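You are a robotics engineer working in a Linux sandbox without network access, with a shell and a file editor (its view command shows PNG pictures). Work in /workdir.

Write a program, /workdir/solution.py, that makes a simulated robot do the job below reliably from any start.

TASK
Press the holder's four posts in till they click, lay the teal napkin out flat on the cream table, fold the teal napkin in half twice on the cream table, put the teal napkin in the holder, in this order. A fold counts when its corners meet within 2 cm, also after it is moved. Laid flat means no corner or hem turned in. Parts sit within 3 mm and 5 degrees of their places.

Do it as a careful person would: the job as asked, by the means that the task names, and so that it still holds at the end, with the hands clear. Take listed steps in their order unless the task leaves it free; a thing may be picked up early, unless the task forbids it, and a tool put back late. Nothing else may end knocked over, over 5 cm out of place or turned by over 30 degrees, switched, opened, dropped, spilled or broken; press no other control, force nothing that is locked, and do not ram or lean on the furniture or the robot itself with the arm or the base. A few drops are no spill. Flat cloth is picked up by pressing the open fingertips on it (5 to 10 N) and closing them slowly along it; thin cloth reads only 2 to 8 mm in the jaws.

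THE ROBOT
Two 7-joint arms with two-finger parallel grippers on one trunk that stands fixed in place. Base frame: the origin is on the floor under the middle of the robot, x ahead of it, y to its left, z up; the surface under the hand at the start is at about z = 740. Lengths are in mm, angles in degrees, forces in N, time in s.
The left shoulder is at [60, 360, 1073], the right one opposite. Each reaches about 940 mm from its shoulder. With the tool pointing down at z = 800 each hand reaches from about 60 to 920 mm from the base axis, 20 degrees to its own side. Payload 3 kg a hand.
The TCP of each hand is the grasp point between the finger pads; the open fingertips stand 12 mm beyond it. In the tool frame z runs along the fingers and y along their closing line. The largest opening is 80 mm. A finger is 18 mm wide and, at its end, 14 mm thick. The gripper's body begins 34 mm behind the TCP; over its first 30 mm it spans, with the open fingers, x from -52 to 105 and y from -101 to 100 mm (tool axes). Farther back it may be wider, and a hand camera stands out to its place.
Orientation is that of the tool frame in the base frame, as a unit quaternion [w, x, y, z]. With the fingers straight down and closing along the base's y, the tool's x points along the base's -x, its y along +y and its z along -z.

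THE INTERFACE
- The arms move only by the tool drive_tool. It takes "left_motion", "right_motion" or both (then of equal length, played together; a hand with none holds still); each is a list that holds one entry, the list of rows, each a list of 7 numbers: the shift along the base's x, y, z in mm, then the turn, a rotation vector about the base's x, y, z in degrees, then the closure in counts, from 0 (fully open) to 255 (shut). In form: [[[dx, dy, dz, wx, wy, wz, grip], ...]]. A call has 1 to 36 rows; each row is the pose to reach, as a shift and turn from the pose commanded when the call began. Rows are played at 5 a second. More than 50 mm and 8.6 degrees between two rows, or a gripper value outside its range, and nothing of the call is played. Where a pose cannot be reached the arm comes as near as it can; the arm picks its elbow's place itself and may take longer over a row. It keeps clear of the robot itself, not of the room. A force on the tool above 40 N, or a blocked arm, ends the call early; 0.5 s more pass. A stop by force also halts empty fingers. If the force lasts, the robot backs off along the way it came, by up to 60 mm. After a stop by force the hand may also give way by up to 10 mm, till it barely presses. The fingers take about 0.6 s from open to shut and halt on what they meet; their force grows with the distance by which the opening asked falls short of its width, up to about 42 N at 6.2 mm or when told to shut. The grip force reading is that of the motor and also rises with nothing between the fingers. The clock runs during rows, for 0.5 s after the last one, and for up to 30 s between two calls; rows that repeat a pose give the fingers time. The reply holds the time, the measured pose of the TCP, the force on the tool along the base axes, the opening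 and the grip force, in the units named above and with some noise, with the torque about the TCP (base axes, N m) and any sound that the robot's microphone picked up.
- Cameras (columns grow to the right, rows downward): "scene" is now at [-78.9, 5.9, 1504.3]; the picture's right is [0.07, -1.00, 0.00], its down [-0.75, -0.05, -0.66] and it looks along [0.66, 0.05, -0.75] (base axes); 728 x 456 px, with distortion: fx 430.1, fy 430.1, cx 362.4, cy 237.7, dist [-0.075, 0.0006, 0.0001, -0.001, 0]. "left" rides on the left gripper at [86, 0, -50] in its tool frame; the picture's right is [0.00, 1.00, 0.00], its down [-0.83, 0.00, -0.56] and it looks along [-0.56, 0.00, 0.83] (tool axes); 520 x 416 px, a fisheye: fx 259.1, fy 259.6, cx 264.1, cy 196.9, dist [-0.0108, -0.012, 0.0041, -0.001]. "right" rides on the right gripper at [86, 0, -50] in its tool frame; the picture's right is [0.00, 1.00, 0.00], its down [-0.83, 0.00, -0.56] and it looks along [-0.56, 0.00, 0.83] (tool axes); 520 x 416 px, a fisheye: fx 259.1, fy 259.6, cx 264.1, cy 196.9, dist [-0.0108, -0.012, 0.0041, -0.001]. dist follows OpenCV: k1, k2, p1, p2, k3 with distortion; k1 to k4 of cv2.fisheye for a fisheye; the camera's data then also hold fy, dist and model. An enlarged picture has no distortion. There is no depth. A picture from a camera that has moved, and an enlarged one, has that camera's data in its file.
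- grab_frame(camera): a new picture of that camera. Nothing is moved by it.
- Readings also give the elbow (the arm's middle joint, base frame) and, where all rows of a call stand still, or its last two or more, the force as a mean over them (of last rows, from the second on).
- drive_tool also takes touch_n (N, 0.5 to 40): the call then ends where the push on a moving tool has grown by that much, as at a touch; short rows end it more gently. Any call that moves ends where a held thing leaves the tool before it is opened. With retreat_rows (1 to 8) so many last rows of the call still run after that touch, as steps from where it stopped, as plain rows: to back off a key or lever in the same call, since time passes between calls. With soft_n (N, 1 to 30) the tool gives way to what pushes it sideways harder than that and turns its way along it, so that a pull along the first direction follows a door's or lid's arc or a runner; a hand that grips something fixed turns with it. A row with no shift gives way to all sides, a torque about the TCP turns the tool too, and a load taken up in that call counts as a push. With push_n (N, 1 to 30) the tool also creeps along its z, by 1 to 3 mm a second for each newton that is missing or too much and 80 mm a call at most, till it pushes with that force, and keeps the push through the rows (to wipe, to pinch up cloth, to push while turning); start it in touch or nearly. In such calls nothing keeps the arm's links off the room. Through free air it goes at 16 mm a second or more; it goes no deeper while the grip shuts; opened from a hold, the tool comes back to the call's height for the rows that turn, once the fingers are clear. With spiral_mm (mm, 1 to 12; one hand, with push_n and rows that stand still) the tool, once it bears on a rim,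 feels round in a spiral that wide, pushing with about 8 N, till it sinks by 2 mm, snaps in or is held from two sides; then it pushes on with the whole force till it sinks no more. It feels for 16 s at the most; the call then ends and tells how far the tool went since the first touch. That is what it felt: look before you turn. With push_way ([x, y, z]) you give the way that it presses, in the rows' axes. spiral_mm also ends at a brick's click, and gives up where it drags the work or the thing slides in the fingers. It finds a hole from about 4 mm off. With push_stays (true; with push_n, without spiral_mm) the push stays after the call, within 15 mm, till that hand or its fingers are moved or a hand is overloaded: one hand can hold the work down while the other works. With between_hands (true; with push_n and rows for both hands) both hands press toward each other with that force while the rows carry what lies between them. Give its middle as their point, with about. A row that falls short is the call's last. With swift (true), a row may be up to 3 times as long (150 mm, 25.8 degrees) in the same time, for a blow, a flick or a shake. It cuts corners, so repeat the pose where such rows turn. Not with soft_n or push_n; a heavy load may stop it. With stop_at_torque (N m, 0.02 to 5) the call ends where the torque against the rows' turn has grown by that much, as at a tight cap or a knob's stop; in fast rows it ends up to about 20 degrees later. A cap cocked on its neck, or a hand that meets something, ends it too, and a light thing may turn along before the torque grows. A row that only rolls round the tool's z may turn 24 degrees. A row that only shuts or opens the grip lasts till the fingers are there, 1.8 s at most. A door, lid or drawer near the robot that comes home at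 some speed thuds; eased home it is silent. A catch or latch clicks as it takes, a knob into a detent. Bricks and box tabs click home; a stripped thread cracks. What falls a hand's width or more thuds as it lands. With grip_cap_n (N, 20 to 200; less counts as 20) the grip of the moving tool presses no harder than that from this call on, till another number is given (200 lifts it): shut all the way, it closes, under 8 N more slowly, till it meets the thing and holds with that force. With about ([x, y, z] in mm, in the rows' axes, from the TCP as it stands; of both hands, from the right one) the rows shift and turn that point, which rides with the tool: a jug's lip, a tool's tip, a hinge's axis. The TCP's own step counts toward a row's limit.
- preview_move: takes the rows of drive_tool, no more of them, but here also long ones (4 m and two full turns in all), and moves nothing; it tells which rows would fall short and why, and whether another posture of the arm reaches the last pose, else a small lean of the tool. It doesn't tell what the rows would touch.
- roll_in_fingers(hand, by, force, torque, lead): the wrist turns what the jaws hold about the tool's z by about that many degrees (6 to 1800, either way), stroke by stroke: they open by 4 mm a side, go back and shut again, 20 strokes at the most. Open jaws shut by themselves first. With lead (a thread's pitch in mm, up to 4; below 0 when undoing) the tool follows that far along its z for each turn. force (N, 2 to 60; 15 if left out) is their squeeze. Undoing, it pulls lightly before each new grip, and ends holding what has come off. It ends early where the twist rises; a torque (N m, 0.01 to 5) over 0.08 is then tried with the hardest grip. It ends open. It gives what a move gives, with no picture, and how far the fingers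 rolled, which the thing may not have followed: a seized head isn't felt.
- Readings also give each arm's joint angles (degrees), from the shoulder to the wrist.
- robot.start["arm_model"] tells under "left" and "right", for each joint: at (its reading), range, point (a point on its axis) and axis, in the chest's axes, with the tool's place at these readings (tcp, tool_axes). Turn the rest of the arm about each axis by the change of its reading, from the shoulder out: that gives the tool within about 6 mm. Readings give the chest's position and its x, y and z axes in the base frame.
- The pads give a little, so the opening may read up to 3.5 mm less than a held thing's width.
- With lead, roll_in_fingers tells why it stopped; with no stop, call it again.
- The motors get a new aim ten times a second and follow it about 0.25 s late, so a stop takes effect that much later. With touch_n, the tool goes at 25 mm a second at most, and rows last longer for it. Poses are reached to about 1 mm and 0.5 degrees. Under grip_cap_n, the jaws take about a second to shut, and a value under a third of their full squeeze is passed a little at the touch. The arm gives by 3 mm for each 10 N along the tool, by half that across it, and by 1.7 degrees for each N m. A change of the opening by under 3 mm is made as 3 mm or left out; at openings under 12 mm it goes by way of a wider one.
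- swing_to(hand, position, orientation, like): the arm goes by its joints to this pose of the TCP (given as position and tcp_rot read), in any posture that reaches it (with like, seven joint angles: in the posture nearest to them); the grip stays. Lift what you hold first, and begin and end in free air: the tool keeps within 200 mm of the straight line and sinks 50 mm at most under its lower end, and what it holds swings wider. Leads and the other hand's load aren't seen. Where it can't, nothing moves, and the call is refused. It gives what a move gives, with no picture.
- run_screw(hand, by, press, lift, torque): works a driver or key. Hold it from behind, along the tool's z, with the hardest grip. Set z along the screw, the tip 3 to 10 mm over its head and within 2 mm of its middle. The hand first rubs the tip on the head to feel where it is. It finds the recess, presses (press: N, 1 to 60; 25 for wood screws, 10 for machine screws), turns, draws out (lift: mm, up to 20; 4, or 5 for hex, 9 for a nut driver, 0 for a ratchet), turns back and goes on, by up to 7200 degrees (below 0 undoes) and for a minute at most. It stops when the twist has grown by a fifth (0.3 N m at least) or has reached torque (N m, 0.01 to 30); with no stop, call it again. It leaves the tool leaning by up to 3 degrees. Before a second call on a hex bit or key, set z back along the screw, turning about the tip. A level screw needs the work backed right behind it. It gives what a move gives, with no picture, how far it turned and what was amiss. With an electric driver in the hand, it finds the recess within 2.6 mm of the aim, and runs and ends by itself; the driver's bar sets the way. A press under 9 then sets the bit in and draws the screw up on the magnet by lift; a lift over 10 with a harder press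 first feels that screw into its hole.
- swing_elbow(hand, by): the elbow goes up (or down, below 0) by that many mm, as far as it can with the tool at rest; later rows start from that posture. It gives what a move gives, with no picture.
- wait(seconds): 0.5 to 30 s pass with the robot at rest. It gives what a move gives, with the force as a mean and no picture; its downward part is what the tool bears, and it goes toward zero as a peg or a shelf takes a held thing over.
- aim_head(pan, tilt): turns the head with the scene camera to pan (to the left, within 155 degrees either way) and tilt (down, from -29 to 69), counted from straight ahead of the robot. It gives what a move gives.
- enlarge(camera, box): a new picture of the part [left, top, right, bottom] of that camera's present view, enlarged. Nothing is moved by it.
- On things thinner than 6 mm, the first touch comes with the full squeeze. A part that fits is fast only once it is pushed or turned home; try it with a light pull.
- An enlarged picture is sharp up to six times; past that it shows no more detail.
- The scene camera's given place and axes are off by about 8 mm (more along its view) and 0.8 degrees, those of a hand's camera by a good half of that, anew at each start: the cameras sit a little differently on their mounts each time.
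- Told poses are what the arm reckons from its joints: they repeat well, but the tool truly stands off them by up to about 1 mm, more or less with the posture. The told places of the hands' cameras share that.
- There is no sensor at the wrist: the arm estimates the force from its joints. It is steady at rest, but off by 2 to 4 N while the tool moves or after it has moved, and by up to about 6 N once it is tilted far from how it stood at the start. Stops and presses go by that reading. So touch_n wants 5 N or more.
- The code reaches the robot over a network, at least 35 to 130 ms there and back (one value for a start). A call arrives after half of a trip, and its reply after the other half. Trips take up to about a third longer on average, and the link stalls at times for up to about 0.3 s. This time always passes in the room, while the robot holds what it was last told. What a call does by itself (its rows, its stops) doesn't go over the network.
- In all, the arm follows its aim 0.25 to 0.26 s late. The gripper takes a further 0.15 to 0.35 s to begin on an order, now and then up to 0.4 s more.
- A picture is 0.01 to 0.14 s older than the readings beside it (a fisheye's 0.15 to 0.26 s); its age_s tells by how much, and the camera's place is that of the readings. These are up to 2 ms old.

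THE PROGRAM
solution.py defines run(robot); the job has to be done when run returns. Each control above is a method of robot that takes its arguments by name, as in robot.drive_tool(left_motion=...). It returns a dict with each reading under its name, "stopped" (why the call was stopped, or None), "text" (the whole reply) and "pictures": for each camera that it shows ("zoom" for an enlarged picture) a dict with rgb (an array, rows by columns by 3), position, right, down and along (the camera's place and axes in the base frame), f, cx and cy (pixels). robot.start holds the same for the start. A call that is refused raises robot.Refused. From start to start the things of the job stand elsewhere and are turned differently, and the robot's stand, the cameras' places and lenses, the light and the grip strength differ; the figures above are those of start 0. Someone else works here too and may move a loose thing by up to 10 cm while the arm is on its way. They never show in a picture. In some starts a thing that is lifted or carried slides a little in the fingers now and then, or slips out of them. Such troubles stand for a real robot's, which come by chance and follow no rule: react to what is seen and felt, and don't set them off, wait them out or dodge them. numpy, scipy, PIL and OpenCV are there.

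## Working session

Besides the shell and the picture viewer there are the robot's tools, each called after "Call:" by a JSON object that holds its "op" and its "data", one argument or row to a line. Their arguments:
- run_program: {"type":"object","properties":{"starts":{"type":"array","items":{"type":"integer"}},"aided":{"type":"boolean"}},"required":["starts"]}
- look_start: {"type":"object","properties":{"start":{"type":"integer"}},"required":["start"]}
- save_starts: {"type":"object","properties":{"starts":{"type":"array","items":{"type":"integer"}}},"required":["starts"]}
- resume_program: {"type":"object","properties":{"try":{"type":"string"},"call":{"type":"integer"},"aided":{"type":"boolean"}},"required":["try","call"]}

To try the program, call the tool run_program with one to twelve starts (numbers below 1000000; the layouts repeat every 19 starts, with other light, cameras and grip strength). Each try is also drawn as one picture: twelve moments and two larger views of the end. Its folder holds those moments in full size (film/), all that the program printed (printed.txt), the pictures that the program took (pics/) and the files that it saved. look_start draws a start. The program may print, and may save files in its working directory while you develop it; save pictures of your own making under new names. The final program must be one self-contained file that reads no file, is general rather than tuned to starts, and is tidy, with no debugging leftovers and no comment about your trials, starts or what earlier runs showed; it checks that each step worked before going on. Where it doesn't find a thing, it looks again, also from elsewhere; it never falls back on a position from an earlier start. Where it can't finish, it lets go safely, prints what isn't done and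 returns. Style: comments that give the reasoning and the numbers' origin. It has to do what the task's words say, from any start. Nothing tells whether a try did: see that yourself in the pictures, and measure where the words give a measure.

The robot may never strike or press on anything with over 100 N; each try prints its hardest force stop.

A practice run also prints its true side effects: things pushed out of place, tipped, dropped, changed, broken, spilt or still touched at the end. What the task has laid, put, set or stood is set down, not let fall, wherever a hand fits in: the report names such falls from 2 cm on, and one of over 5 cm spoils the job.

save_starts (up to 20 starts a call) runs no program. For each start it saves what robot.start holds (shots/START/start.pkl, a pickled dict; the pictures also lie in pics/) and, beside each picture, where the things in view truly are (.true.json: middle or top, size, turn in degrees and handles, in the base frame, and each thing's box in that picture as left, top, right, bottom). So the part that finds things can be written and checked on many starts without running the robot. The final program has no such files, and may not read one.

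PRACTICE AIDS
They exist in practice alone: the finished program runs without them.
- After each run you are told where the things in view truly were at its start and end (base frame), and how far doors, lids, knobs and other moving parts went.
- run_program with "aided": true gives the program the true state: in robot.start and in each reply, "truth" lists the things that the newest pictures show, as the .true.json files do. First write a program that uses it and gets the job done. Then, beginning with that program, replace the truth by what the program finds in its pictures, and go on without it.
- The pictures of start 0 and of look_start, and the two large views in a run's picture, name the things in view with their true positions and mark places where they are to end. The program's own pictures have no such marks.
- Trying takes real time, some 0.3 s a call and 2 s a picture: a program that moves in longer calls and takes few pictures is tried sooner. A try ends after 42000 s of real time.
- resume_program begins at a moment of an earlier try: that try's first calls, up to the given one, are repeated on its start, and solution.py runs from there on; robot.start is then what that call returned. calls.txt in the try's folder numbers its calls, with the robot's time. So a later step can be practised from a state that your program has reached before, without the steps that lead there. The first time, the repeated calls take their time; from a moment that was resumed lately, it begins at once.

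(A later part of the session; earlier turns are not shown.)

```bash
cd /workdir; cat src/b_vision.py; cat /tmp/ed.py /tmp/vis.py
```

```text
# ---- The things, as measured on them ----
TABLE_SIZE = (690.0, 990.0)
HOLDER_SIDE, HOLDER_Z = 270.0, 758.0
HOLES = 121.0 * np.array([[1, 0], [0, 1], [-1, 0], [0, -1]])   # one in the middle of each side
HOLE_RADIUS = 7.3
BLOCK_SIZE, BLOCK_Z = (200.0, 40.0), 758.0
SEATS = np.array([[-75.0, 0], [-25, 0], [25, 0], [75, 0]])     # the posts' places in the block
POST_RADIUS, POST_LENGTH, POST_FOOT_Z = 7.0, 69.0, 744.0       # block and holder take 14 mm of it
BALL_RADIUS = 7.6                                              # a post ends in a ball at its top
POST_SEEN = 0.35                                               # posts score 0.5 to 0.8, bare table under 0.2
# The cameras' mount errors by the description: degrees, then mm, most along the view.
MOUNT_SPREAD = {camera: share * np.array([0.8, 0.8, 0.8, 8.0, 8.0, 20.0])
                for camera, share in (("scene", 1.0), ("left", 0.6), ("right", 0.6))}


# ---- Finding the rigid things ----

def tints(view, cream=np.zeros(3), blur=0.7):
    """Log red/green, log green/blue and log brightness, each less the table's own value.

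    Ratios hardly change in shadow, and taking the table as zero removes a camera's
    colour cast. In the first, teal is under -0.3, beech near 0.17, the holder near 0.35.
    """
    logs = np.log(cv2.GaussianBlur(view.rgb.astype(np.float32), (0, 0), blur) + 4.0)
    out = np.dstack([logs[..., 0] - logs[..., 1], logs[..., 1] - logs[..., 2], logs[..., 1]])
    return (out - cream).astype(np.float32)


def seen(view, points, margin=4):
    """Which points fall into the picture; a hand camera's own fingers and dark rim are left out."""
    uv = view.project(points)
    inside = np.all((uv > margin) & (uv < view.size - margin), axis=-1)
    if view.picture.get("model") == "fisheye":
        xy = (uv - view.middle) / view.focal
        # The fingertips begin 0.25 rad under the axis; the lens is dark beyond 1.05 rad.
        inside &= (xy[..., 1] < 0.24) & (np.linalg.norm(xy, axis=-1) < 1.0)
    return inside


def cream_of(view, area):
    """The table's tints in this camera: it fills most of that area, so the median is its own."""
    chart = Chart(np.mean(area, 0), 500.0, 8.0)
    grid = chart.grid(TABLE_Z)
    return np.median(view.sample(grid, tints(view))[chart.mask(area) & seen(view, grid)], axis=0)


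def best_rectangle(chart, score, size, angles, rim=0.0):
    """The pose at which a rectangle covers the most score, and its mean score there.

    With a rim, the score in a band that wide round it counts against it.
    """
    best = (-np.inf, None)
    half = math.ceil((math.hypot(*size) / 2 + 1.5 * rim) / chart.step) * chart.step
    stencil = Chart((0, 0), half, chart.step)
    for angle in angles:
        inner = stencil.mask(placed(rectangle(*size), (0, 0, angle)))
        band = stencil.mask(placed(rectangle(size[0] + 2 * rim, size[1] + 2 * rim), (0, 0, angle))) & ~inner
        kernel = inner / inner.sum() - band / max(band.sum(), 1)
        fit = cv2.filter2D(score.astype(np.float32), -1, kernel.astype(np.float32), borderType=cv2.BORDER_CONSTANT)
        _, value, _, cell = cv2.minMaxLoc(fit)
        if value > best[0]:
            best = (value, np.array([*chart.places(cell), angle]))
    return best[1], best[0]


def find_table(view, cream):
    chart = Chart((680.0, 50.0), np.array([560.0, 680.0]), 4.0)
    t = view.sample(chart.grid(TABLE_Z), tints(view, cream, 1.2))
    # The walls are yellower by 0.3, the counter is bluer by 0.12, the table's front is darker.
    top = (np.abs(t[..., 0]) < 0.06) & (t[..., 1] > -0.075) & (t[..., 1] < 0.12) & (t[..., 2] > -0.3)
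    pose, share = best_rectangle(chart, top, TABLE_SIZE, np.arange(-8.0, 8.1, 1.0))
    return pose if share > 0.5 else None


def box_edges(view, feature, pose, size, top_z, reach, light=None):
    """Points (place, side) of a flat box's outline, where the feature falls off outward."""
    corners = placed(rectangle(*size), pose)
    steps = np.arange(-reach, reach + 0.01, 0.25)
    found = []
    for side in range(4):
        a, b = corners[side], corners[(side + 1) % 4]
        out = -left_of(unit(b - a))
        # Where the camera sees the side face, the outline is that face's lower edge. A dark face runs
        # into its shadow there, so with `light` given the step from the top to the face is taken.
        slant = (view.eye[:2] - a) @ out / (view.eye[2] - top_z)
        image, z = (light, top_z) if light is not None and slant > 0.2 else (feature, TABLE_Z if slant > 0 else top_z)
        count = int(dist(a, b) / 4)
        feet = a + np.linspace(0.08, 0.92, count)[:, None] * (b - a)
        lines = feet[:, None] + steps[:, None] * out
        lines = np.dstack([lines, np.full(lines.shape[:2], z)])
        fall = -ndimage.gaussian_filter1d(view.sample(lines, image), 3.0, order=1, mode="nearest")
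        fall = ndimage.uniform_filter1d(fall, 3, axis=0)
        for row, i in enumerate(fall.argmax(1)):
            if 0 < i < len(steps) - 1 and fall[row, i] > 0.012 and seen(view, lines[row, i]):
                found.append((lines[row, i, :2], side))
    return found


def fit_box(view, feature, pose, size, top_z, reaches, slack, light=None):
    """A flat box's pose from its outline, and how many points of each side lie within `slack` of it."""
    for reach in reaches:
        edges = box_edges(view, feature, pose, size, top_z, reach, light)
        if len(edges) < 30:
            return pose, np.zeros(4, int)
        points, sides = np.array([e[0] for e in edges]), np.array([e[1] for e in edges])
        halves = np.where(sides % 2 == 0, size[1], size[0]) / 2

        def misfit(q):
            outward = np.array([heading(q[2] - 90 + 90 * s) for s in range(4)])[sides]
            return np.sum((points - q[:2]) * outward, axis=1) - halves

        pose = optimize.least_squares(misfit, pose, loss="soft_l1", f_scale=slack / 2).x
        fit = optimize.least_squares(misfit, pose, loss="cauchy", f_scale=slack / 2)
        pose = fit.x
    return pose, np.bincount(sides[np.abs(fit.fun) < slack], minlength=4)


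def find_holder(view, cream, table):
    """The holder's pose, or None. Glare gives parts of it the table's tint, so its outline decides."""
    chart = Chart(table, np.array([370.0, 520.0]), 3.0)
    grid = chart.grid(HOLDER_Z - 5)
    t = tints(view, cream)
    wood = np.clip(np.minimum(t[..., 0] / 0.2, 0.2 - t[..., 2] / 0.4), 0, 1)
    score = view.sample(grid, wood) * (seen(view, grid) & chart.mask(placed(rectangle(*TABLE_SIZE), table)))
    pose, share = best_rectangle(chart, score, (HOLDER_SIDE,) * 2, np.arange(-45.0, 45.0, 2.0), 20.0)
    if share < 0.3:
        return None
    outline = np.clip((t[..., 0] - 0.6 * t[..., 2]) / 0.5, 0, 1) * (t[..., 0] > -0.1)
    pose, counts = fit_box(view, outline, pose, (HOLDER_SIDE,) * 2, HOLDER_Z, (28.0, 12.0, 8.0), 4.0, t[..., 2])
    log("   holder", pose, round(share, 2), counts)  # DEV
    return pose if min(counts[0] + counts[2], counts[1] + counts[3]) >= 20 else None


def find_hole(view, guess, reach):
    """The middle of the dark hole within `reach` of a guess, or None."""
    if not seen(view, at(guess, HOLDER_Z), 12):
        return None
    chart = Chart(guess, reach + 15.0, 0.5)
    light = np.log(view.sample(chart.grid(HOLDER_Z)).astype(np.float32).mean(2) + 6.0)
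    radius = np.hypot(*(np.indices((51, 51)) - 25)) * chart.step
    disc, ring = radius < HOLE_RADIUS - 1, (radius > HOLE_RADIUS + 1.5) & (radius < 12.5)
    contrast = cv2.filter2D(light, -1, (ring / ring.sum() - disc / disc.sum()).astype(np.float32))
    contrast[np.linalg.norm(chart.grid(0)[..., :2] - guess[:2], axis=-1) > reach] = 0
    _, value, _, cell = cv2.minMaxLoc(contrast)
    if value < 0.25:
        return None
    # The rim is where it gets lighter outward; a circle through it is not misled by a shiny bottom.
    spokes = np.array([heading(a) for a in range(0, 360, 12)])
    steps = np.arange(3.0, 11.6, 0.25)
    rays = chart.places(cell) + spokes[:, None] * steps[:, None]
    profile = view.sample(np.dstack([rays, np.full(rays.shape[:2], HOLDER_Z)]), view.rgb.astype(np.float32)).mean(2)
    rim = rays[np.arange(len(spokes)), ndimage.gaussian_filter1d(profile, 3.0, order=1, mode="nearest").argmax(1)]
    fit = optimize.least_squares(lambda c: np.linalg.norm(rim - c[:2], axis=1) - c[2],
                                 [*chart.places(cell), HOLE_RADIUS], loss="cauchy", f_scale=0.4)
    return fit.x[:2] if abs(fit.x[2] - HOLE_RADIUS) < 1.3 and np.median(np.abs(fit.fun)) < 0.7 else None


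def holes_in(view, holder):
    """{number: place} of the holes that this view shows; nothing unless three or more form the holder's pattern."""
    found = {k: find_hole(view, guess, 15.0) for k, guess in enumerate(placed(HOLES, holder))}
    found = {k: place for k, place in found.items() if place is not None}
    if len(found) < 3:
        return {}
    # As complex numbers the places are shift + turn * pattern; a camera's error changes the scale a little.
    pattern = np.c_[np.ones(len(found)), HOLES[list(found)] @ [1, 1j]]
    places = np.array(list(found.values())) @ [1, 1j]
    misfit = pattern @ np.linalg.lstsq(pattern, places, rcond=None)[0] - places
    return found if np.abs(misfit).max() < 2.5 else {}


def fit_mounts(sightings, holder):
    """The cameras' mount errors and the holder's pose from (camera, picture, hole, pixel) sightings."""
    cameras = sorted({s[0] for s in sightings})

    def misfit(x):
        holes = placed(HOLES, x[:3])
        errors = {c: x[3 + 6 * i:9 + 6 * i] for i, c in enumerate(cameras)}
        # The told poses are good to about 0.7 mm, which weighs the holes against the spreads.
        out = [(View(picture, errors[c]).on_level(pixel, HOLDER_Z)[0] - holes[k]) / 0.7
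               for c, picture, k, pixel in sightings]
        return np.concatenate(out + [errors[c] / MOUNT_SPREAD[c] for c in cameras])

    fit = optimize.least_squares(misfit, np.r_[holder, np.zeros(6 * len(cameras))], loss="soft_l1", f_scale=2.0)
    log("   mounts", {c: fit.x[3 + 6 * i:9 + 6 * i] for i, c in enumerate(cameras)}, "rms", round(0.7 * np.sqrt(np.mean(fit.fun[:2 * len(sightings)] ** 2)), 2), "n", len(sightings), "holder", fit.x[:3])  # DEV
    return {c: fit.x[3 + 6 * i:9 + 6 * i] for i, c in enumerate(cameras)}, fit.x[:3]


def post_contrast(view, colours, feet, axes, sunk=0.0):
    """How well posts with these feet and axes (n by 3) fit the picture, `sunk` deep in a hole.

    One score each for the two sides, the ball and the foot: beech inside, another colour outside.
    """
    def units(v):
        return v / np.linalg.norm(v, axis=-1, keepdims=True)

    sight = units(feet + POST_LENGTH / 2 * axes - view.eye)
    across = units(np.cross(axes, sight))
    over = np.cross(sight, across)
    rim = np.cross(axes, across) * np.where(np.sum(axes * sight, 1, keepdims=True) < 0, 1, -1)
    arc = np.array([heading(a) for a in np.linspace(20, 160, 10)])
    # Each mark: its place along the axis, across it, over it and on the foot's rim; its way out across and over.
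    marks = np.array([(t, side * POST_RADIUS, 0, 0, side, 0) for side in (-1, 1) for t in np.linspace(sunk + 2, 52, 10)]
                     + [(POST_LENGTH - BALL_RADIUS, BALL_RADIUS * c, BALL_RADIUS * s, 0, c, s) for c, s in arc]
                     + [(sunk, POST_RADIUS * c, 0, POST_RADIUS * s, 0.5 * c, -1) for c, s in arc])
    places = feet[:, None] + marks[:, :4] @ np.stack([axes, across, over, rim], 1)
    outward = units(marks[:, 4:] @ np.stack([across, over], 1))
    inside, outside = (view.sample(places + s * outward, colours) for s in (-1.2, 1.2))
    step = np.linalg.norm((inside - outside) * [3, 3, 1], axis=-1)
    step = step / (step + 0.5) * np.clip(inside[..., 0] / 0.1, 0, 1) * seen(view, places)
    return step.reshape(-1, 4, 10).mean(2)


def find_upright_post(view, cream, guess, foot_z, reach):
    """The place of the upright post that fits best within `reach` of a guess, and its score."""
    colours, sunk = tints(view, cream), HOLDER_Z - foot_z if foot_z > TABLE_Z else 0.0
    place, best = np.asarray(guess[:2], float), []
    # The last word is the foot's: the camera's mount was measured at that distance, not at the ball's.
    for half, step, parts in ((reach, 1.0, [0, 1, 2, 3]), (3.0, 0.25, [0, 1, 3])):
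        feet = Chart(place, half, step).grid(foot_z).reshape(-1, 3)
        score = post_contrast(view, colours, feet, np.tile(UP, (len(feet), 1)), sunk)[:, parts].prod(1)
        place = feet[score.argmax(), :2]
        best.append(score.max() ** (1 / len(parts)))
    log("   post", place, "score", np.round(best, 2).tolist())  # DEV
    return place, best[0]


def yellowness(colours):
    """How much yellower than the table a colour is for its brightness: lit beech 0.15 to 0.25, all else under 0."""
    return colours[..., 1] + 0.55 * np.minimum(colours[..., 2], 0)


def find_lying_post(view, cream, guess, level):
    """The pose (middle, angle from foot to ball) of the post lying near a guessed one, and its score."""
    colours, pose = tints(view, cream), guess
    for half, step, turns in ((18.0, 1.5, range(-12, 13, 4)), (2.0, 0.5, range(-3, 4))):
        middles = Chart(pose, half, step).grid(level + POST_RADIUS).reshape(-1, 3)
        angles = [pose[2] + turn + flip for turn in turns for flip in (0, 180)]
        axes = [np.tile(at(heading(angle), 0), (len(middles), 1)) for angle in angles]
        score = np.array([post_contrast(view, colours, middles - POST_LENGTH / 2 * a, a).prod(1) for a in axes])
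        i, k = np.unravel_index(score.argmax(), score.shape)
        pose = np.r_[middles[k, :2], angles[i]]
    strip = placed(np.dstack(np.meshgrid(np.arange(-30, 30.1, 0.5), np.arange(-7, 7.1, 0.5))), pose)
    strip = view.sample(np.dstack([strip, np.full(strip.shape[:2], level + POST_RADIUS)]), colours)
    # The ball's end is the one with the neck, a crease 12 mm in from the end.
    crease = np.linalg.norm(ndimage.gaussian_filter(strip, (2, 2, 0), order=(0, 2, 0)).mean(0), axis=-1)
    if crease[9:27].max() > crease[-27:-9].max():
        pose[2] += 180
    log("   lying", pose, round(score.max() ** 0.25, 2), "crease", round(crease[9:27].max() * 1000, 1), round(crease[-27:-9].max() * 1000, 1), "yellow", round(float(np.median(yellowness(strip))), 2))  # DEV
    return pose, score.max() ** 0.25 * (np.median(yellowness(strip)) > 0.05)


def find_beech_bar(view, cream, table, known):
    """The pose of the post-sized patch of beech outside the known things (sets of points), or None."""
    chart = Chart(table, np.array([345.0, 495.0]), 2.0)
    grid = chart.grid(TABLE_Z + 12)
    score = np.clip(yellowness(view.sample(grid, tints(view, cream))) / 0.1 - 0.3, 0, 1)
    score *= seen(view, grid) & chart.mask(placed(rectangle(TABLE_SIZE[0] - 24, TABLE_SIZE[1] - 30), table))
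    for points in known:
        shade = view.eye + (points - view.eye) * (grid[0, 0, 2] - view.eye[2]) / (points[:, 2:] - view.eye[2])
        hull = cv2.convexHull(shade[:, :2].astype(np.float32))[:, 0]
        score[ndimage.binary_dilation(chart.mask(hull), iterations=4)] = 0
    pose, share = best_rectangle(chart, score, (60.0, 12.0), np.arange(0.0, 180.0, 7.5), 12.0)
    log("   bar", pose, round(share, 2))  # DEV
    return pose if share > 0.3 else None


def beech_map(view, cream):
    """How like beech each pixel is, 0 to 1. Shadows on the table are tinted too, but darker for it."""
    t = tints(view, cream)
    return np.clip((t[..., 0] + 0.5 * t[..., 1] + 0.22 * np.minimum(t[..., 2], 0)) / 0.2, 0, 1) * (t[..., 0] < 0.42)


def find_block(view, cream, table, holder):
    chart = Chart(table, np.array([360.0, 510.0]), 2.5)
    grid = chart.grid(BLOCK_Z - 6)
    free = chart.mask(placed(rectangle(TABLE_SIZE[0] - 8, TABLE_SIZE[1] - 8), table)) & seen(view, grid)
    free &= ~chart.mask(placed(rectangle(HOLDER_SIDE + 24, HOLDER_SIDE + 24), holder))
    score = view.sample(grid, beech_map(view, cream)) * free
    pose, share = best_rectangle(chart, score, BLOCK_SIZE, np.arange(-90.0, 90.0, 3.0), 14.0)
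    return pose if share > 0.35 else None


def refine_block(view, cream, pose):
    """The block's pose from its outline in a close view, or None if the outline isn't there."""
    pose, counts = fit_box(view, beech_map(view, cream), pose, BLOCK_SIZE, BLOCK_Z, (12.0, 5.0, 3.0), 1.2)
    log("   block", pose, counts)  # DEV
    return pose if counts.sum() >= 35 and counts[1] + counts[3] >= 3 else None
def sub(path, old, new, cnt=1):
    t=open(path).read()
    assert t.count(old)>=1, (path, old[:60])
    open(path,'w').write(t.replace(old,new) if cnt==0 else t.replace(old,new,cnt))
def between(path, a, b, new):
    t=open(path).read(); i=t.index(a); j=t.index(b,i) if b else len(t)
    open(path,'w').write(t[:i]+new+t[j:])
A,B,C,D,E_,F,G=['/workdir/src/%s.py'%n for n in('a_core','b_vision','c_room','d_posts','e_shape','f_cloth','g_main')]
import sys; sys.path.insert(0,'/workdir/src')
from dev import *
m=load_mod()
ims=[];W=int(sys.argv[1]); cols=int(sys.argv[2])
for d in sys.argv[3:]:
  d,_,sel=d.partition(':')
  for dd in sorted(glob.glob(f'/workdir/runs/{d}*' if '_start' not in d else f'/workdir/runs/{d}')):
    if not os.path.exists(dd+'/seen.pkl'): continue
    S=[s for s in pickle.load(open(dd+'/seen.pkl','rb')) if s.get('camera','scene')=='scene']
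    for i in ([k for k in eval(sel) if -len(S)<=k<len(S)] if sel else range(len(S))):
        s=S[i]; v=m.View(s['picture'],s['mount'])
        o=m.Outline(v,s['cream'],m.Chart(s['table'],np.array([400.,495.]),1.5))
        ch=m.Chart(o.middle if o.found else (600,70),np.array([250.,270.]),1.5)
        im=np.clip(255*(v.sample(ch.grid(742))/255.)**.7,0,255).astype(np.uint8).copy()
        P=lambda p: tuple(map(int,ch.cells(p)))
        if s['truth']:
            for k,c in enumerate(np.array(s['truth']['own_corners'])):
                cv2.putText(im,str(k),tuple(np.array(P(v.on_level(v.project(c),742)[0]))+(-5,6)),0,.6,(255,0,0),2)
        if o.found:
            for t in o.tips: cv2.circle(im,P(t.place),14 if t.true else 4,(255,255,0) if t.true else (0,0,255),2)
        for p in s.get('marks',[]): cv2.drawMarker(im,P(p),(255,0,255),1,16,2)
        cv2.putText(im,dd.split('start')[1]+':'+s['tag']+(' %.2f'%s['truth']['lies_open'] if s['truth'] else ''),(3,20),0,.75,(255,255,255),2)
        ims.append(im)
sheet(ims,cols,W)
```

```bash
cd /workdir; cat src/dev.py | head -40; python3 - <<'E'
import json,glob,numpy as np
for s in range(19):
    fs=glob.glob(f'/workdir/shots/{s}/pics/*scene*.true.json')+glob.glob(f'/workdir/shots/{s}/*scene*.true.json')
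    if not fs: continue
    t=json.load(open(fs[0])); t=t['things'] if isinstance(t,dict) else t
    o=[]
    for x in t:
        if x['name'] in('teal napkin','napkin holder','cream table') or 'block' in x['name'] or 'rack' in x['name']:
            c=x.get('centre') or x.get('top'); o.append((x['name'].split()[-1],[int(v) for v in c[:2]],int(x.get('yaw',0) or 0),x.get('lies_open','')))
    print(s,*[f"{a[:3]} {b} {c} {d}" for a,b,c,d in o])
E
```

```text
import sys,glob,json,pickle,os
sys.path.insert(0,'/workdir/src')
import numpy as np, cv2
def load_mod():
    import types
    m=types.ModuleType('sol')
    src='\n'.join(open(p).read() for p in sorted(glob.glob('/workdir/src/[a-y]_*.py')))
    open('/tmp/sol_dev.py','w').write(src)
    exec(compile(src,'/tmp/sol_dev.py','exec'),m.__dict__); m.log=lambda *a: (print(*a) if os.environ.get('V') else None)
    return m
def pic(path):
    path=path[:-4] if path.endswith('.png') else path
    p=json.load(open(path+'.json'))
    for k in ('position','right','down','along','dist'):
        if k in p: p[k]=np.array(p[k],float)
    p['rgb']=cv2.imread(path+'.png')[...,::-1].copy(); return p
def sheet(ims,cols,W=None,name='a'):
    out=[]
    for im in ims:
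        im=np.asarray(im)
        if im.dtype==bool: im=im.astype(np.uint8)*255
        if im.ndim==2: im=np.dstack([im]*3)
        im=np.clip(im,0,255).astype(np.uint8)
        if W: im=cv2.resize(im,None,fx=W/im.shape[1],fy=W/im.shape[1],interpolation=cv2.INTER_AREA)
        out.append(im)
    H=max(i.shape[0] for i in out); Wd=max(i.shape[1] for i in out)
    o=np.zeros((H*((len(out)+cols-1)//cols),Wd*cols,3),np.uint8)
    for k,im in enumerate(out): o[k//cols*H:k//cols*H+im.shape[0],k%cols*Wd:k%cols*Wd+im.shape[1]]=im
    cv2.imwrite(f'/workdir/v/{name}.png',o[...,::-1])
from layouts import layout, rect
import re
def mounts(d):
    l=[x for x in open(d+'/log.txt') if 'mounts' in x][0]
    return {c:np.array([float(v) for v in re.findall(r'-?[\d.]+',s)]) for c,s in re.findall(r"'(\w+)': array\(\[([^\]]*)\]",l)}
0 hol [604, -82] -96  nap [692, 213] 0 0.2 tab [720, 70] -90  blo [592, 456] -97 
1 hol [653, -169] 137  nap [605, 169] 0 0.19 tab [670, 20] -90  blo [505, 400] -102 
2 hol [452, -187] 17  nap [498, 251] 0 0.19 tab [570, 70] -90  blo [552, 445] -78 
3 hol [489, -148] 110  nap [570, 209] 0 0.18 tab [620, 70] -90  blo [462, 394] -105 
4 hol [570, -197] -166  nap [587, 187] 0 0.19 tab [670, 20] -90  blo [541, 347] -87 
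5 hol [602, -277] 7  nap [506, 133] 0 0.18 tab [620, 20] -90  blo [391, 373] -54 
6 hol [557, -118] -16  nap [541, 256] 0 0.18 tab [670, 70] -90  blo [565, 449] -82 
7 hol [490, -12] 87  nap [484, 291] 0 0.18 tab [570, 120] -90  blo [541, 504] -102 
8 hol [662, -166] -159  nap [540, 145] 0 0.16 tab [670, 20] -90  blo [541, 384] -111 
9 hol [627, -216] -7  nap [584, 126] 0 0.17 tab [670, 20] -90  blo [658, 391] -69 
10 hol [660, -147] -4  nap [615, 203] 0 0.18 tab [670, 20] -90  blo [565, 346] -82 
11 hol [669, -214] -94  nap [649, 181] 0 0.2 tab [770, 20] -90  blo [682, 357] -101 
12 hol [530, -87] 88  nap [564, 233] 0 0.21 tab [620, 70] -90  blo [578, 418] -116 
13 hol [694, -195] -16  nap [655, 217] 0 0.16 tab [770, 20] -90  blo [674, 335] -79 
14 hol [519, -75] 15  nap [459, 200] 0 0.17 tab [620, 70] -90  blo [542, 460] -89 
15 hol [468, -175] -46  nap [533, 186] 0 0.23 tab [570, 20] -90  blo [567, 332] -92 
16 hol [546, -122] -94  nap [467, 211] 0 0.18 tab [570, 20] -90  blo [391, 355] -98 
17 hol [789, -148] -139  nap [638, 153] 0 0.2 tab [770, 20] -90  blo [699, 372] -59 
18 hol [729, -228] 179  nap [659, 144] 0 0.21 tab [770, 20] -90  blo [675, 385] -81 
```

```bash
cd /workdir; cat > src/f_cloth.py <<'E'
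# ---- Handling cloth ----

PINCH_JAWS = 44.0           # narrower jaws raise no ridge in a cloth this stiff
PINCH_PUSH = 7.0
HOLDING = 0.9               # one layer reads about 1.8 in the jaws, empty ones up to 0.7
TOUCH_Z = TABLE_Z + TIP     # the TCP with the fingertips on the table
FINGER = (18.0, 14.0)       # a fingertip's width and thickness


class Pinch:
    """Where open jaws come down on the cloth, and the angle across which they close, give or take `slack`.

    With a sweep, the hand shifts that way as they close, so that one finger stands still and the other rakes.
    """

    def __init__(self, place, angle, jaws=PINCH_JAWS, sweep=(0.0, 0.0), slack=0, push=PINCH_PUSH):
        self.place, self.angle, self.jaws, self.slack, self.push = np.array(place), angle, jaws, slack, push
        self.sweep = np.array(sweep) * jaws / 2


class Hold:
    """The hands that hold the cloth, moving as one body; its angle is square to the line between them."""

    def __init__(self, poses):
        places = [pose.p[:2] for pose in poses.values()]
        self.middle, self.gap = np.mean(places, 0), dist(places[0], places[-1])
        self.angle = wrap(angle_of(places[0] - places[-1]) - 90) if len(poses) == 2 else 0.0
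        self.yaws = {hand: pose.yaw - self.angle for hand, pose in poses.items()}

    def poses(self, middle, z, angle):
        """The hands' poses there, leaning along that angle as little as their reach allows; or None."""
        ahead = heading(angle)
        for lean in (0, 8, -8, 16, -16, 24, -24, 32, 40, 48, 56):
            poses = {hand: Pose(at(middle + SIDE[hand] * self.gap / 2 * left_of(ahead), z), yaw + angle, lean * ahead)
                     for hand, yaw in self.yaws.items()}
            if all(reaches(hand, pose) for hand, pose in poses.items()):
                return poses
        return None


def dip(tilt):
    """How far under the TCP a tilted finger's lowest edge lies."""
    return TIP * math.cos(math.radians(tilt)) + FINGER[0] / 2 * math.sin(math.radians(abs(tilt)))


class Hands:
    """Pinches, carries and lets go of the napkin."""

    def __init__(self, room):
        self.room, self.rig = room, room.rig
        self.pinches = {}

    def footprint(self, pose, below=np.inf):
        """The outline from above of the hand's body, or of its part below that height."""
        body = pose.p + HAND_BODY @ pose.rot.T
        return cv2.convexHull(np.vstack([body[body[:, 2] < below], pose.p])[:, :2].astype(np.float32))

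    def clear(self, hand, pose, jaws=PINCH_JAWS):
        """Whether a hand may stand there: within reach, and off the walls, the block, the holder and its posts."""
        if not reaches(hand, pose) or self.room.wall_gap(pose) < 0:
            return False
        fingers = placed(rectangle(FINGER[0] + 8, jaws + 2 * FINGER[1] + 8), (*pose.p[:2], pose.yaw)).astype(np.float32)
        if pose.p[2] < HOLDER_Z + TIP + 4 and any(
                cv2.intersectConvexConvex(fingers, placed(rectangle(*size), where).astype(np.float32))[0] > 0
                for size, where in ((BLOCK_SIZE, self.room.block), ((HOLDER_SIDE,) * 2, self.room.holder))):
            return False
        top = POST_FOOT_Z + POST_LENGTH
        return pose.p[2] > top + TIP + 5 or all(
            cv2.pointPolygonTest(outline, tuple(map(float, post)), True) < -POST_RADIUS - 6
            for post in placed(HOLES, self.room.holder)
            for outline in (fingers, self.footprint(pose, np.inf if pose.p[2] < HOLDER_GRIP_Z - 8 else top + 3)))

    def apart(self, poses):
        """Whether the hands keep 15 mm between them."""
        outlines = [self.footprint(pose) for pose in poses]
        return all(cv2.pointPolygonTest(one, tuple(map(float, p)), True) < -15
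                   for one, other in itertools.permutations(outlines, 2)
                   for t in (0, 0.25, 0.5, 0.75) for p in (other + t * (np.roll(other, 1, 0) - other))[:, 0])

    def stances(self, hand, pinch):
        """(cost, pose) of the ways in which a hand can make that pinch."""
        out = []
        for turn in range(-pinch.slack, pinch.slack + 1, 15):
            for half in range(-2, 3):
                yaw = wrap(pinch.angle, 180) + turn + 180 * half
                poses = (tilted(at(pinch.place, self.room.level_at(pinch.place) + dip(tilt)), yaw, tilt)
                         for tilt in (0, 12, -15, 25, -28))
                pose = next((pose for pose in poses if self.clear(hand, pose, pinch.jaws)), None)
                if pose is not None:
                    out.append((abs(turn) + abs(pose.tilt) + 0.1 * abs(yaw - bearing(hand, pinch.place)), pose))
        return sorted(out, key=lambda option: option[0])[:10]

    def plan(self, pinches, route):
        """The best poses for {hand: pinch} from which `route` finds a way for the hold: (cost, poses), or None."""
        options = itertools.product(*(self.stances(hand, pinch) for hand, pinch in pinches.items()))
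        for option in sorted(options, key=lambda option: sum(cost for cost, _ in option)):
            poses = {hand: pose for hand, (_, pose) in zip(pinches, option)}
            if self.apart(poses.values()) and all(route(Hold(poses))):
                return sum(cost for cost, _ in option), poses
        return None

    def holds(self, hand):
        return self.rig.width(hand) > HOLDING

    def poses(self):
        return {hand: self.rig.pose(hand) for hand in self.pinches}

    def shift(self, by, **options):
        return self.rig.go({hand: pose.moved(by) for hand, pose in self.poses().items()}, **options)

    def hover(self, pinches, poses):
        """Takes the open hands to over their poses; False if they didn't get there."""
        self.pinches = pinches
        jaws = max(pinch.jaws for pinch in pinches.values())
        self.rig.follow({h: [pose.at_height(max(min(self.rig.pose(h).p[2], 1000.0), TRAVEL_Z)), pose.at_height(TRAVEL_Z)]
                         for h, pose in poses.items()}, speed=225, opening=jaws, rest=1)
        for hand in poses:
            self.room.mind_elbow(hand)
        return all(dist(self.rig.pose(h).p, pose.at_height(TRAVEL_Z).p) < 8 for h, pose in poses.items())

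    def press(self, force):
        """Lets the hands creep down till they push with that force."""
        for _ in range(5):
            self.rig.play({h: [(None, self.rig.opening[h])] * 5 for h in self.pinches}, push_n=force, push_way=STRAIGHT_DOWN)
            if min(self.rig.force(hand)[2] for hand in self.pinches) > 0.7 * force:
                break

    def work_jaws(self, ends, shifts, rows, **options):
        """Takes each hand's jaws evenly to an opening while that hand shifts level."""
        steps = np.r_[np.linspace(0, 1, rows + 1)[1:], 1, 1]
        self.rig.play({h: [(pose.moved(at(t * shifts[h], 0)), (1 - t) * self.rig.opening[h] + t * ends[h]) for t in steps]
                       for h, pose in self.poses().items()}, **options)

    def pinch(self, poses):
        """From hovering, presses the fingers on the cloth, closes them and lifts a little; True if all hold."""
        push = max(pinch.push for pinch in self.pinches.values())
        self.rig.go({h: pose.moved(30 * UP) for h, pose in poses.items()}, speed=150)
        self.rig.go({h: pose.moved(10 * UP) for h, pose in poses.items()}, speed=40)
        self.press(push)
        z, f = [self.rig.pose(h).p[2] for h in poses], [self.rig.force(h)[2] for h in poses]  # DEV
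        self.work_jaws(dict.fromkeys(poses, 0.0), {h: pinch.sweep for h, pinch in self.pinches.items()}, 8,
                       push_n=push, push_way=STRAIGHT_DOWN)
        self.shift(15 * UP, speed=60)
        log("  pinch", *poses.values(), "z", np.array(z), "F", np.array(f), "w", [self.rig.width(h) for h in poses], "t", self.rig.now["time_s"])  # DEV
        return all(map(self.holds, poses))

    def carry(self, way, speed, rest=1):
        """Takes the hands through a list of {hand: pose}. If one loses its hold, they go on to the end."""
        for _ in range(3):
            if not self.rig.follow({h: [poses[h] for poses in way] for h in self.pinches}, speed, rest=rest)["stopped"]:
                break
            if all(map(self.holds, self.pinches)):      # then it was stopped by force
                return False
            hand = next(iter(self.pinches))
            here = self.rig.pose(hand).p
            passed = [dist(a[hand].p, here) + dist(here, b[hand].p) - dist(a[hand].p, b[hand].p) < 3
                      for a, b in zip(way, way[1:])]
            way = way[passed.index(True) + 1:] if any(passed) else way
        return all(map(self.holds, self.pinches))

    def let_go(self, shifts=None, iron=False):
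        """Opens the jaws and rises. To iron, the fingers open pressed on the cloth, which draws the ridges out."""
        if iron:
            self.press(5)
        self.work_jaws({h: pinch.jaws for h, pinch in self.pinches.items()},
                       shifts or {h: -pinch.sweep for h, pinch in self.pinches.items()}, 6,
                       **(dict(push_n=5, push_way=STRAIGHT_DOWN) if iron else {}))
        self.shift(40 * UP, speed=80)
        self.rig.go({h: pose.at_height(max(pose.p[2], TRAVEL_Z + 55)) for h, pose in self.poses().items()})
E
sed -i 's/^import math$/import itertools\nimport math/' src/a_core.py
python3 - <<'E'
import sys; sys.path.insert(0,'/tmp')
from ed import *
sub(E_,'''    def __init__(self, view, cream, chart, level=TABLE_Z + 2):
        self.chart = chart
        grid = chart.grid(level)
        tint = view.sample(grid, tints(view, cream))[..., 0] * seen(view, grid)''','''    def __init__(self, view, cream, table, level=TABLE_Z + 2):
        chart = self.chart = Chart(table, np.array([360.0, 510.0]), 1.5)
        grid = chart.grid(level)
        tint = view.sample(grid, tints(view, cream))[..., 0] * seen(view, grid)
        tint *= chart.mask(placed(rectangle(*TABLE_SIZE), table))''')
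sub(E_,'''            self.mark_corners()
''','''            self.mark_corners()
            middle, sides, angle = cv2.minAreaRect(self.points.astype(np.float32))
            self.box = np.array([*middle, wrap(angle + 90 * (sides[0] < sides[1]), 180)])    # along its length
            self.length, self.width = max(sides) + 2 * HEM, min(sides) + 2 * HEM
            self.fill = self.area / np.prod(sides)
''')
sub('/tmp/vis.py',"m.Chart(s['table'],np.array([400.,495.]),1.5))","s['table'])")
E
cat > src/g_napkin.py <<'E'
# ---- Steps 2 to 4: the napkin ----


class Napkin:
    """Lays the napkin flat, folds it twice and puts it in the holder."""

    def __init__(self, room):
        self.room, self.rig, self.hands = room, room.rig, Hands(room)
        self.near = room.table[0] - TABLE_SIZE[0] / 2
        self.lane = 0.0

    def find_lane(self):
        """The middle of the strip of table between holder and block on which the work is done."""
        right = placed(rectangle(HOLDER_SIDE, HOLDER_SIDE), self.room.holder)[:, 1].max()
        left = placed(rectangle(*BLOCK_SIZE), self.room.block)[:, 1].min()
        self.lane = min(right + 280, max((right + left) / 2, left - 225))

    def see(self, tag=""):
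        room = self.room
        room.park()
        view = room.look_closely(placed(rectangle(640, 680), (self.near + 290, self.lane, 0)))
        outline = Outline(view, room.cream["scene"], room.table)
        keep(room, tag, view); log("SEE", tag, outline.found and (outline.box, round(outline.length), round(outline.width), round(outline.fill, 3), outline.tips), devtruth(self.rig, "teal napkin"), "t", self.rig.now["time_s"])  # DEV
        return outline

    def lay_way(self, hold, end, angle, length, way=1):
        """The way that lays a cloth of that hanging length down behind the hands, which stop at `end`.

        The hem first touches on a slope of 1 in 3, so it trails and cannot tuck under.
        """
        ahead = way * heading(angle)
        marks = ((-length - 125, length + 8), (-length + 5, length - 35), (-35, 30), (0, 8))
        return [hold.poses(end + s * ahead, TOUCH_Z + z, angle) for s, z in marks]

    def fold(self, pinches, middle, angle):
        """Lifts the cloth by the line between two pinches, and lays the two halves down on each other."""
        half = NAPKIN / 2

        def route(hold):
            lay = self.lay_way(hold, middle + (half / 2 - 20) * heading(angle), angle, half - 5)
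            start = middle - (half / 2 + 145) * heading(angle)
            return [hold.poses(hold.middle + t * (start - hold.middle), TOUCH_Z + half + 20, hold.angle + t * (angle - hold.angle))
                    for t in (0, 0.25, 0.5, 0.75, 1)] + lay

        plan = self.hands.plan(pinches, route)
        if plan is None or not self.hands.hover(pinches, plan[1]):
            log("  no plan", plan)  # DEV
            return False
        if not self.hands.pinch(plan[1]):
            self.hands.let_go(iron=True)
            return False
        way = route(Hold(self.hands.poses()))
        self.hands.carry(way[:5], 120, rest=4)
        log("  hang", devtruth(self.rig, "teal napkin")); self.rig.look("scene")  # DEV
        self.hands.carry(way[5:], 110)
        self.hands.let_go(dict.fromkeys(HANDS, 22 * heading(angle)))
        return True

    def fold_first(self, outline):
        across = heading(90 + wrap(outline.box[2], 90))
        side = (outline.length + outline.width) / 2
        pinches = {h: Pinch(outline.box[:2] + SIDE[h] * (side / 2 - 7) * across, angle_of(across)) for h in HANDS}
        return self.fold(pinches, np.array([max(580.0, self.near + 210), self.lane - 5]), -45.0)
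E
cat > src/z8.py <<'E'
def run(robot):
    room=Room(robot); restore(room); n=Napkin(room); n.find_lane(); log('lane',n.lane,n.near)
    o=n.see('flat'); n.fold_first(o); n.see('fold1')
E
python3 src/build.py z8.py state=016_start9
```

```text
1599 lines
```

Call:
{"op": "resume_program", "data": {
  "try": "runs/020_start9",
  "call": 451,
  "aided": true
}}

```text
start 9: the program ran to its end; ended at 820 s after 19 calls; force stops 0; side effects: none; picture: runs/023_start9/film.png
truly, at the start (base frame, mm): napkin holder middle [627.0, -216.0, 749.0], turned -7.0 degrees; beech post middle [588.0, 363.0, 778.0], turned -69.0 degrees; beech post middle [634.0, 382.0, 778.0], turned -69.0 degrees; beech post middle [681.0, 400.0, 778.0], turned -69.0 degrees; beech post middle [727.0, 418.0, 778.0], turned -69.0 degrees; teal napkin middle [584.0, 126.0, 763.0], its own corners [[520.0, 113.0, 741.0], [644.0, 35.0, 742.0], [511.0, 170.0, 769.0], [506.0, 239.0, 741.0]], 17% lying open; cream table top [670.0, 20.0, 740.0], turned -90.0 degrees; holder top [627.0, -216.0, 758.0], turned -7.0 degrees; drilled block middle [658.0, 391.0, 749.0], turned -69.0 degrees
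truly, at the end (base frame, mm): napkin holder middle [621.0, -335.0, 749.0], turned -3.0 degrees; beech post middle [615.0, -457.0, 779.0], turned -163.0 degrees; beech post middle [743.0, -341.0, 779.0], turned -154.0 degrees; beech post middle [500.0, -329.0, 779.0], turned -118.0 degrees; beech post middle [627.0, -213.0, 779.0], turned -163.0 degrees; teal napkin middle [578.0, 100.0, 743.0], its own corners [[645.0, 306.0, 742.0], [375.0, 50.0, 742.0], [399.0, 10.0, 742.0], [667.0, 270.0, 741.0]], 55% lying open; cream table top [670.0, 20.0, 740.0], turned -90.0 degrees; holder top [621.0, -335.0, 758.0], turned -3.0 degrees; drink can ring pull middle [603.0, -623.0, 1024.0], turned to -0.0 degrees (shut 0.0, open 100.0); drink can middle [598.0, -620.0, 968.0], turned -120.0 degrees
truly, parts that move: drink can ring pull turns from 0 (shut) to 100 (open) degrees: -0 at the start, -0 to -0 on the way, -0 at the end
```

```bash
cd /workdir; src/lg.sh runs/023_start9 1,30 330; grep ELBOW runs/023_start9/log.txt | cut -c1-150 | head -5; tail -3 runs/023_start9/calls.txt | cut -c1-100; python3 src/sheet.py 023_start9 3 520 zoom scene; ls runs/023_start9/pics | tail -8
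```

```text
lane 87.33640625825214 327
SEE flat (([586.7, 68.7, -0.9]), 376, 372, (0.961), [C[761 242], C[410 240], C[405 -92], C[ 761 -108]]) [([[397, 253, 743], [396, -95, 741], [761, -115, 741], [765, 258, 741]], 0.97, 754)] t 783
 pinch <[589.4 248.8 752. ] yaw -91> <[ 583.9 -111.4 753.9] yaw 89 lean [ -0.2 -15. ]> z [753.9 755.7] F [5.9 8.4] w [1.4, 1] t 798.3
 hang [([[547, 396, 759], [296, 129, 754], [300, 111, 789], [556, 369, 794]], 0.11, 956)]
SEE fold1 (([578. , 98.8, 43.6]), 382, 211, (0.941), [C[646 287], t[386 46], t[515 -95], t[574 -42], t[599 -17], t[638 19], t[665 46], t[701 80], t[739 116], C[766 160]]) [([[645, 306, 742], [375, 50, 742], [399, 10, 742], [667, 270, 741]], 0.55, 759)] t 820
468 820.0 s swing_to
469 820.1 s grab_frame
470 820.2 s enlarge
6 pictures
512_zoom.json
512_zoom.png
521_scene.json
521_scene.png
528_scene.json
528_scene.png
529_zoom.json
529_zoom.png
```

View /workdir/v/a.png

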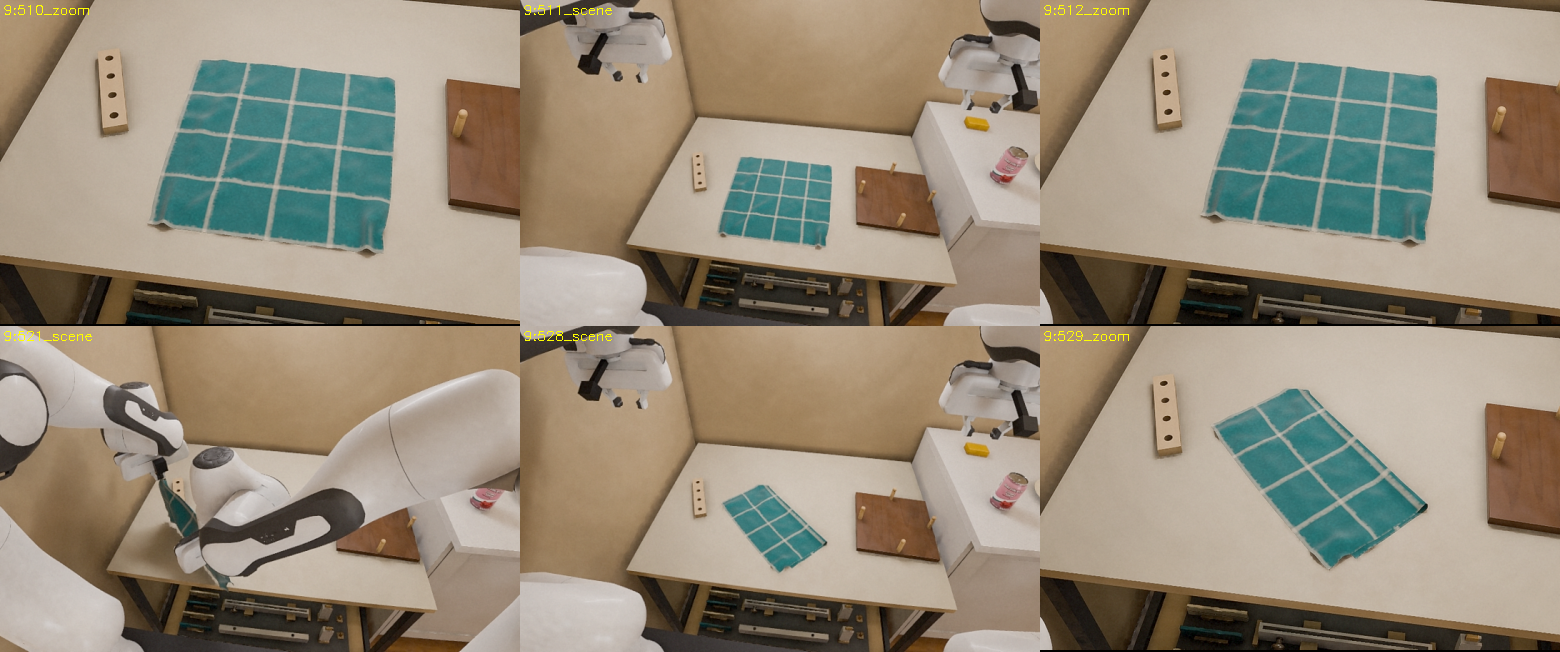

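```bash
cd /workdir; src/lg.sh runs/021_start9 1,6 330; src/lg.sh runs/022_start9 1,12 200; python3 - <<'E'
import sys; sys.path.insert(0,'/workdir/src')
from dev import *
m=load_mod()
S=pickle.load(open('/workdir/runs/023_start9/seen.pkl','rb'))
print({k:v for k,v in S[0]['truth'].items() if k not in('own_corners',)})
s=S[0]; v=m.View(s['picture'],s['mount']); o=m.Outline(v,s['cream'],s['table'])
from scipy import ndimage
lab,n=ndimage.label(ndimage.binary_erosion(o.teal&o.mask))
c=[(o.chart.places(np.argwhere(lab==k)[:,::-1]).mean(0),(lab==k).sum()) for k in range(1,n+1)]
print(np.array([[*a,b] for a,b in c if b>500]).round().tolist())
E
```

```text
 pinch {'left': <[581. 248.5 752. ] yaw -90>, 'right': <[578.5 -98. 752. ] yaw 90>} {'left': <[582.4 248. 754. ] yaw -90>, 'right': <[577.8 -97.9 755.7] yaw 90>} [(9.4), (0.4)] w [2, 2]
 hang [<[337.5 93. 959.1] yaw -45>, <[ 582.6 -153.1 958.1] yaw 135>] [([[334, 103, 776], [586, -158, 777], [600, -145, 775], [350, 113, 778]], 0.09, 961)]
SEE fold1 area 66.8 [([[388, 155, 741], [643, -109, 743], [650, -107, 742], [439, 165, 741]], 0.51, 756)] t 821.1
((587.9490966796875, 84.2587890625), (190.5269012451172, 368.8469543457031), 44.561580657958984)
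 pinch {'left': <[650.1 145.5 752. ] yaw -135>, 'right': <[525.8 23. 752. ] yaw 45>} {'left': <[650.4 144.6 754.1] yaw -135>, 'right': <[526. 23.1 754.8] yaw 45>} [(1.6), (1)] w [1.3, 2]
 hang [<[410.8 157.6 959.2] yaw -90>, <[409.8 -17.2 958.8] yaw 90>] [([[409, -15, 761], [411, -31, 791], [519, 125, 741], [418, 133, 741]], 0.12, 959)]
 pinch 7 44 [(754.4), (754.7)] [(6.1), (7.3)] w [1.3, 2]
 stop: row 11 (left hand): the arm was blocked (forearm on something outside) {'left': <[565.2 229.5 901. ] yaw -135>, 'right': <[444.2 108.9 898.5] yaw 45>}
 stop: row 4 (left hand): the arm was blocked (forearm on something outside) {'left': <[564.2 227.5 890.3] yaw -135>, 'right': <[442.8 110.3 888.2] yaw 45>}
 pinch 10 44 [(822.3), (810.2)] [(-1.3), (0.9)] w [0, 0]
 pinch 15 44 [(753.8), (754.5)] [(15.2), (15.5)] w [1.8, 2]
 pinch 10 60 [(753.9), (754.5)] [(9.8), (9.4)] w [2.1, 3.2]
 pinch 10 44 [(753.9), (754.4)] [(9.7), (10.7)] w [1.7, 1.7]
 pinch 22 44 [(753.8), (754.1)] [(21.1), (21.6)] w [2, 11.2]
 stop: row 10 (left hand): the arm was blocked (forearm on something outside) {'left': <[565.8 221.5 942.5] yaw -135>, 'right': <[449. 111.1 943.8] yaw 45>}
 stop: row 5 (left hand): the arm was blocked (forearm on something outside) {'left': <[563.2 221.1 923.8] yaw -136 lean [1. 0.3]>, 'right': <[448. 111.1 923.9] yaw 45>}
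 stop: row 5 (left hand): the arm was blocked (forearm on something outside) {'left': <[563.8 220.2 914.4] yaw -136 lean [1.2 0.6]>, 'right': <[449.1 111.6 912. ] yaw 45>}
 stop: row 5 (left hand): the arm was blocked (forearm on something outside) {'left': <[564.8 218.9 906.2] yaw -136 lean [1.5 1. ]>, 'right': <[449.1 111.4 897. ] yaw 45>}
{'name': 'teal napkin', 'centre': [581.0, 74.0, 741.0], 'corners': [[396.0, -95.0, 741.0], [761.0, -115.0, 741.0], [765.0, 258.0, 741.0], [397.0, 253.0, 743.0]], 'top_z': 754.0, 'lies_open': 0.97}
[[727.0, 205.0, 2889.0], [727.0, 112.0, 2963.0], [725.0, 20.0, 2898.0], [722.0, -74.0, 2818.0], [634.0, 205.0, 2882.0], [633.0, 114.0, 2880.0], [632.0, 22.0, 2789.0], [630.0, -70.0, 2805.0], [541.0, 207.0, 2996.0], [539.0, 26.0, 2873.0], [540.0, 115.0, 2878.0], [537.0, -65.0, 2899.0], [448.0, 119.0, 2989.0], [450.0, 206.0, 2620.0], [446.0, 27.0, 2914.0], [447.0, -60.0, 2541.0]]
```

```bash
cd /workdir; cat > src/z9.py <<'E'
def rake(n,a,b,inward,jaws=50,beyond=4,side=12,push=7):
    u=unit(a-b)
    pinches={h:Pinch(c-SIDE[h]*u*side+inward*(jaws/2-beyond),angle_of(u),jaws,inward,push=push) for h,c in zip(HANDS,(a,b))}
    plan=n.hands.plan(pinches,lambda hold:[1])
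    n.hands.hover(pinches,plan[1]); return n.hands.pinch(plan[1])
def over(n,travel,height,fwd=25,jaws=30):
    P=n.hands.poses(); way=[]; d=unit(travel['left'])
    for s,z in ((.06,.22),(.2,.62),(.38,.95),(.55,1),(.75,.72),(.92,.3),(1,0.03)):
        way.append({h:Pose(at(p.p[:2]+s*travel[h],TOUCH_Z+4+z*height),p.yaw) for h,p in P.items()})
    n.hands.carry(way,110); n.rig.look('left'); log(' end',n.hands.poses(),devtruth(n.rig,'teal napkin'))
    n.hands.work_jaws(dict.fromkeys(HANDS,jaws),dict.fromkeys(HANDS,d*jaws/2),5); n.rig.look('left')
    n.hands.shift(at(d*fwd,2),speed=50); n.rig.look('left')
    n.hands.shift(at(d*5,50),speed=80)
def run(robot):
    room=Room(robot); restore(room); n=Napkin(room); n.find_lane(); rig=room.rig
    o=n.see('flat'); C=corners(rig)[:,:2]; s=sorted(C,key=lambda c:c[0]); N=sorted(s[:2],key=lambda c:-c[1]); F=sorted(s[2:],key=lambda c:-c[1])
    d=unit(N[0]+N[1]-F[0]-F[1])
    if rake(n,F[0],F[1],d):
        rig.look('left')
        over(n,dict.fromkeys(HANDS,d*(372-92)),135)
    n.see('fold1')
E
python3 src/build.py z9.py state=016_start9
```

```text
1617 lines
```

Call:
{"op": "resume_program", "data": {
  "try": "runs/020_start9",
  "call": 451,
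  "aided": true
}}

```text
start 9: the program ran to its end; ended at 813 s after 22 calls; force stops 0; side effects: none; picture: runs/024_start9/film.png
truly, at the start (base frame, mm): napkin holder middle [627.0, -216.0, 749.0], turned -7.0 degrees; beech post middle [588.0, 363.0, 778.0], turned -69.0 degrees; beech post middle [634.0, 382.0, 778.0], turned -69.0 degrees; beech post middle [681.0, 400.0, 778.0], turned -69.0 degrees; beech post middle [727.0, 418.0, 778.0], turned -69.0 degrees; teal napkin middle [584.0, 126.0, 763.0], its own corners [[520.0, 113.0, 741.0], [644.0, 35.0, 742.0], [511.0, 170.0, 769.0], [506.0, 239.0, 741.0]], 17% lying open; cream table top [670.0, 20.0, 740.0], turned -90.0 degrees; holder top [627.0, -216.0, 758.0], turned -7.0 degrees; drilled block middle [658.0, 391.0, 749.0], turned -69.0 degrees
truly, at the end (base frame, mm): napkin holder middle [621.0, -335.0, 749.0], turned -3.0 degrees; beech post middle [615.0, -457.0, 779.0], turned -163.0 degrees; beech post middle [743.0, -341.0, 779.0], turned -154.0 degrees; beech post middle [500.0, -329.0, 779.0], turned -118.0 degrees; beech post middle [627.0, -213.0, 779.0], turned -163.0 degrees; teal napkin middle [480.0, 76.0, 742.0], its own corners [[397.0, 261.0, 742.0], [391.0, -108.0, 742.0], [379.0, -86.0, 754.0], [400.0, 261.0, 754.0]], 48% lying open; cream table top [670.0, 20.0, 740.0], turned -90.0 degrees; holder top [621.0, -335.0, 758.0], turned -3.0 degrees; drink can ring pull middle [603.0, -623.0, 1024.0], turned to -0.0 degrees (shut 0.0, open 100.0); drink can middle [598.0, -620.0, 968.0], turned -120.0 degrees
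truly, parts that move: drink can ring pull turns from 0 (shut) to 100 (open) degrees: -0 at the start, -0 to -0 on the way, -0 at the end
```

```bash
cd /workdir; src/lg.sh runs/024_start9 2,30 330; python3 src/sheet.py 024_start9 3 520 513-600
```

```text
 pinch <[743.9 246.4 752. ] yaw -91> <[ 740.1 -102.6 752. ] yaw 89> z [753.9 753.8] F [6.8 6.8] w [9, 2.1] t 797.2
 end {'left': <[438.9 252.6 760.2] yaw -91>, 'right': <[434.5 -96.5 760.3] yaw 89>} [([[398, 256, 743], [395, -104, 741], [435, -102, 755], [442, 258, 747]], 0.5, 771)]
SEE fold1 (([488.4, 69.7, 89.4]), 376, 195, (0.918), [C[575 249], C[409 248], C[ 400 -104], C[ 560 -112]]) [([[397, 261, 742], [391, -108, 742], [379, -86, 754], [400, 261, 754]], 0.48, 758)] t 813.3
6 pictures
```

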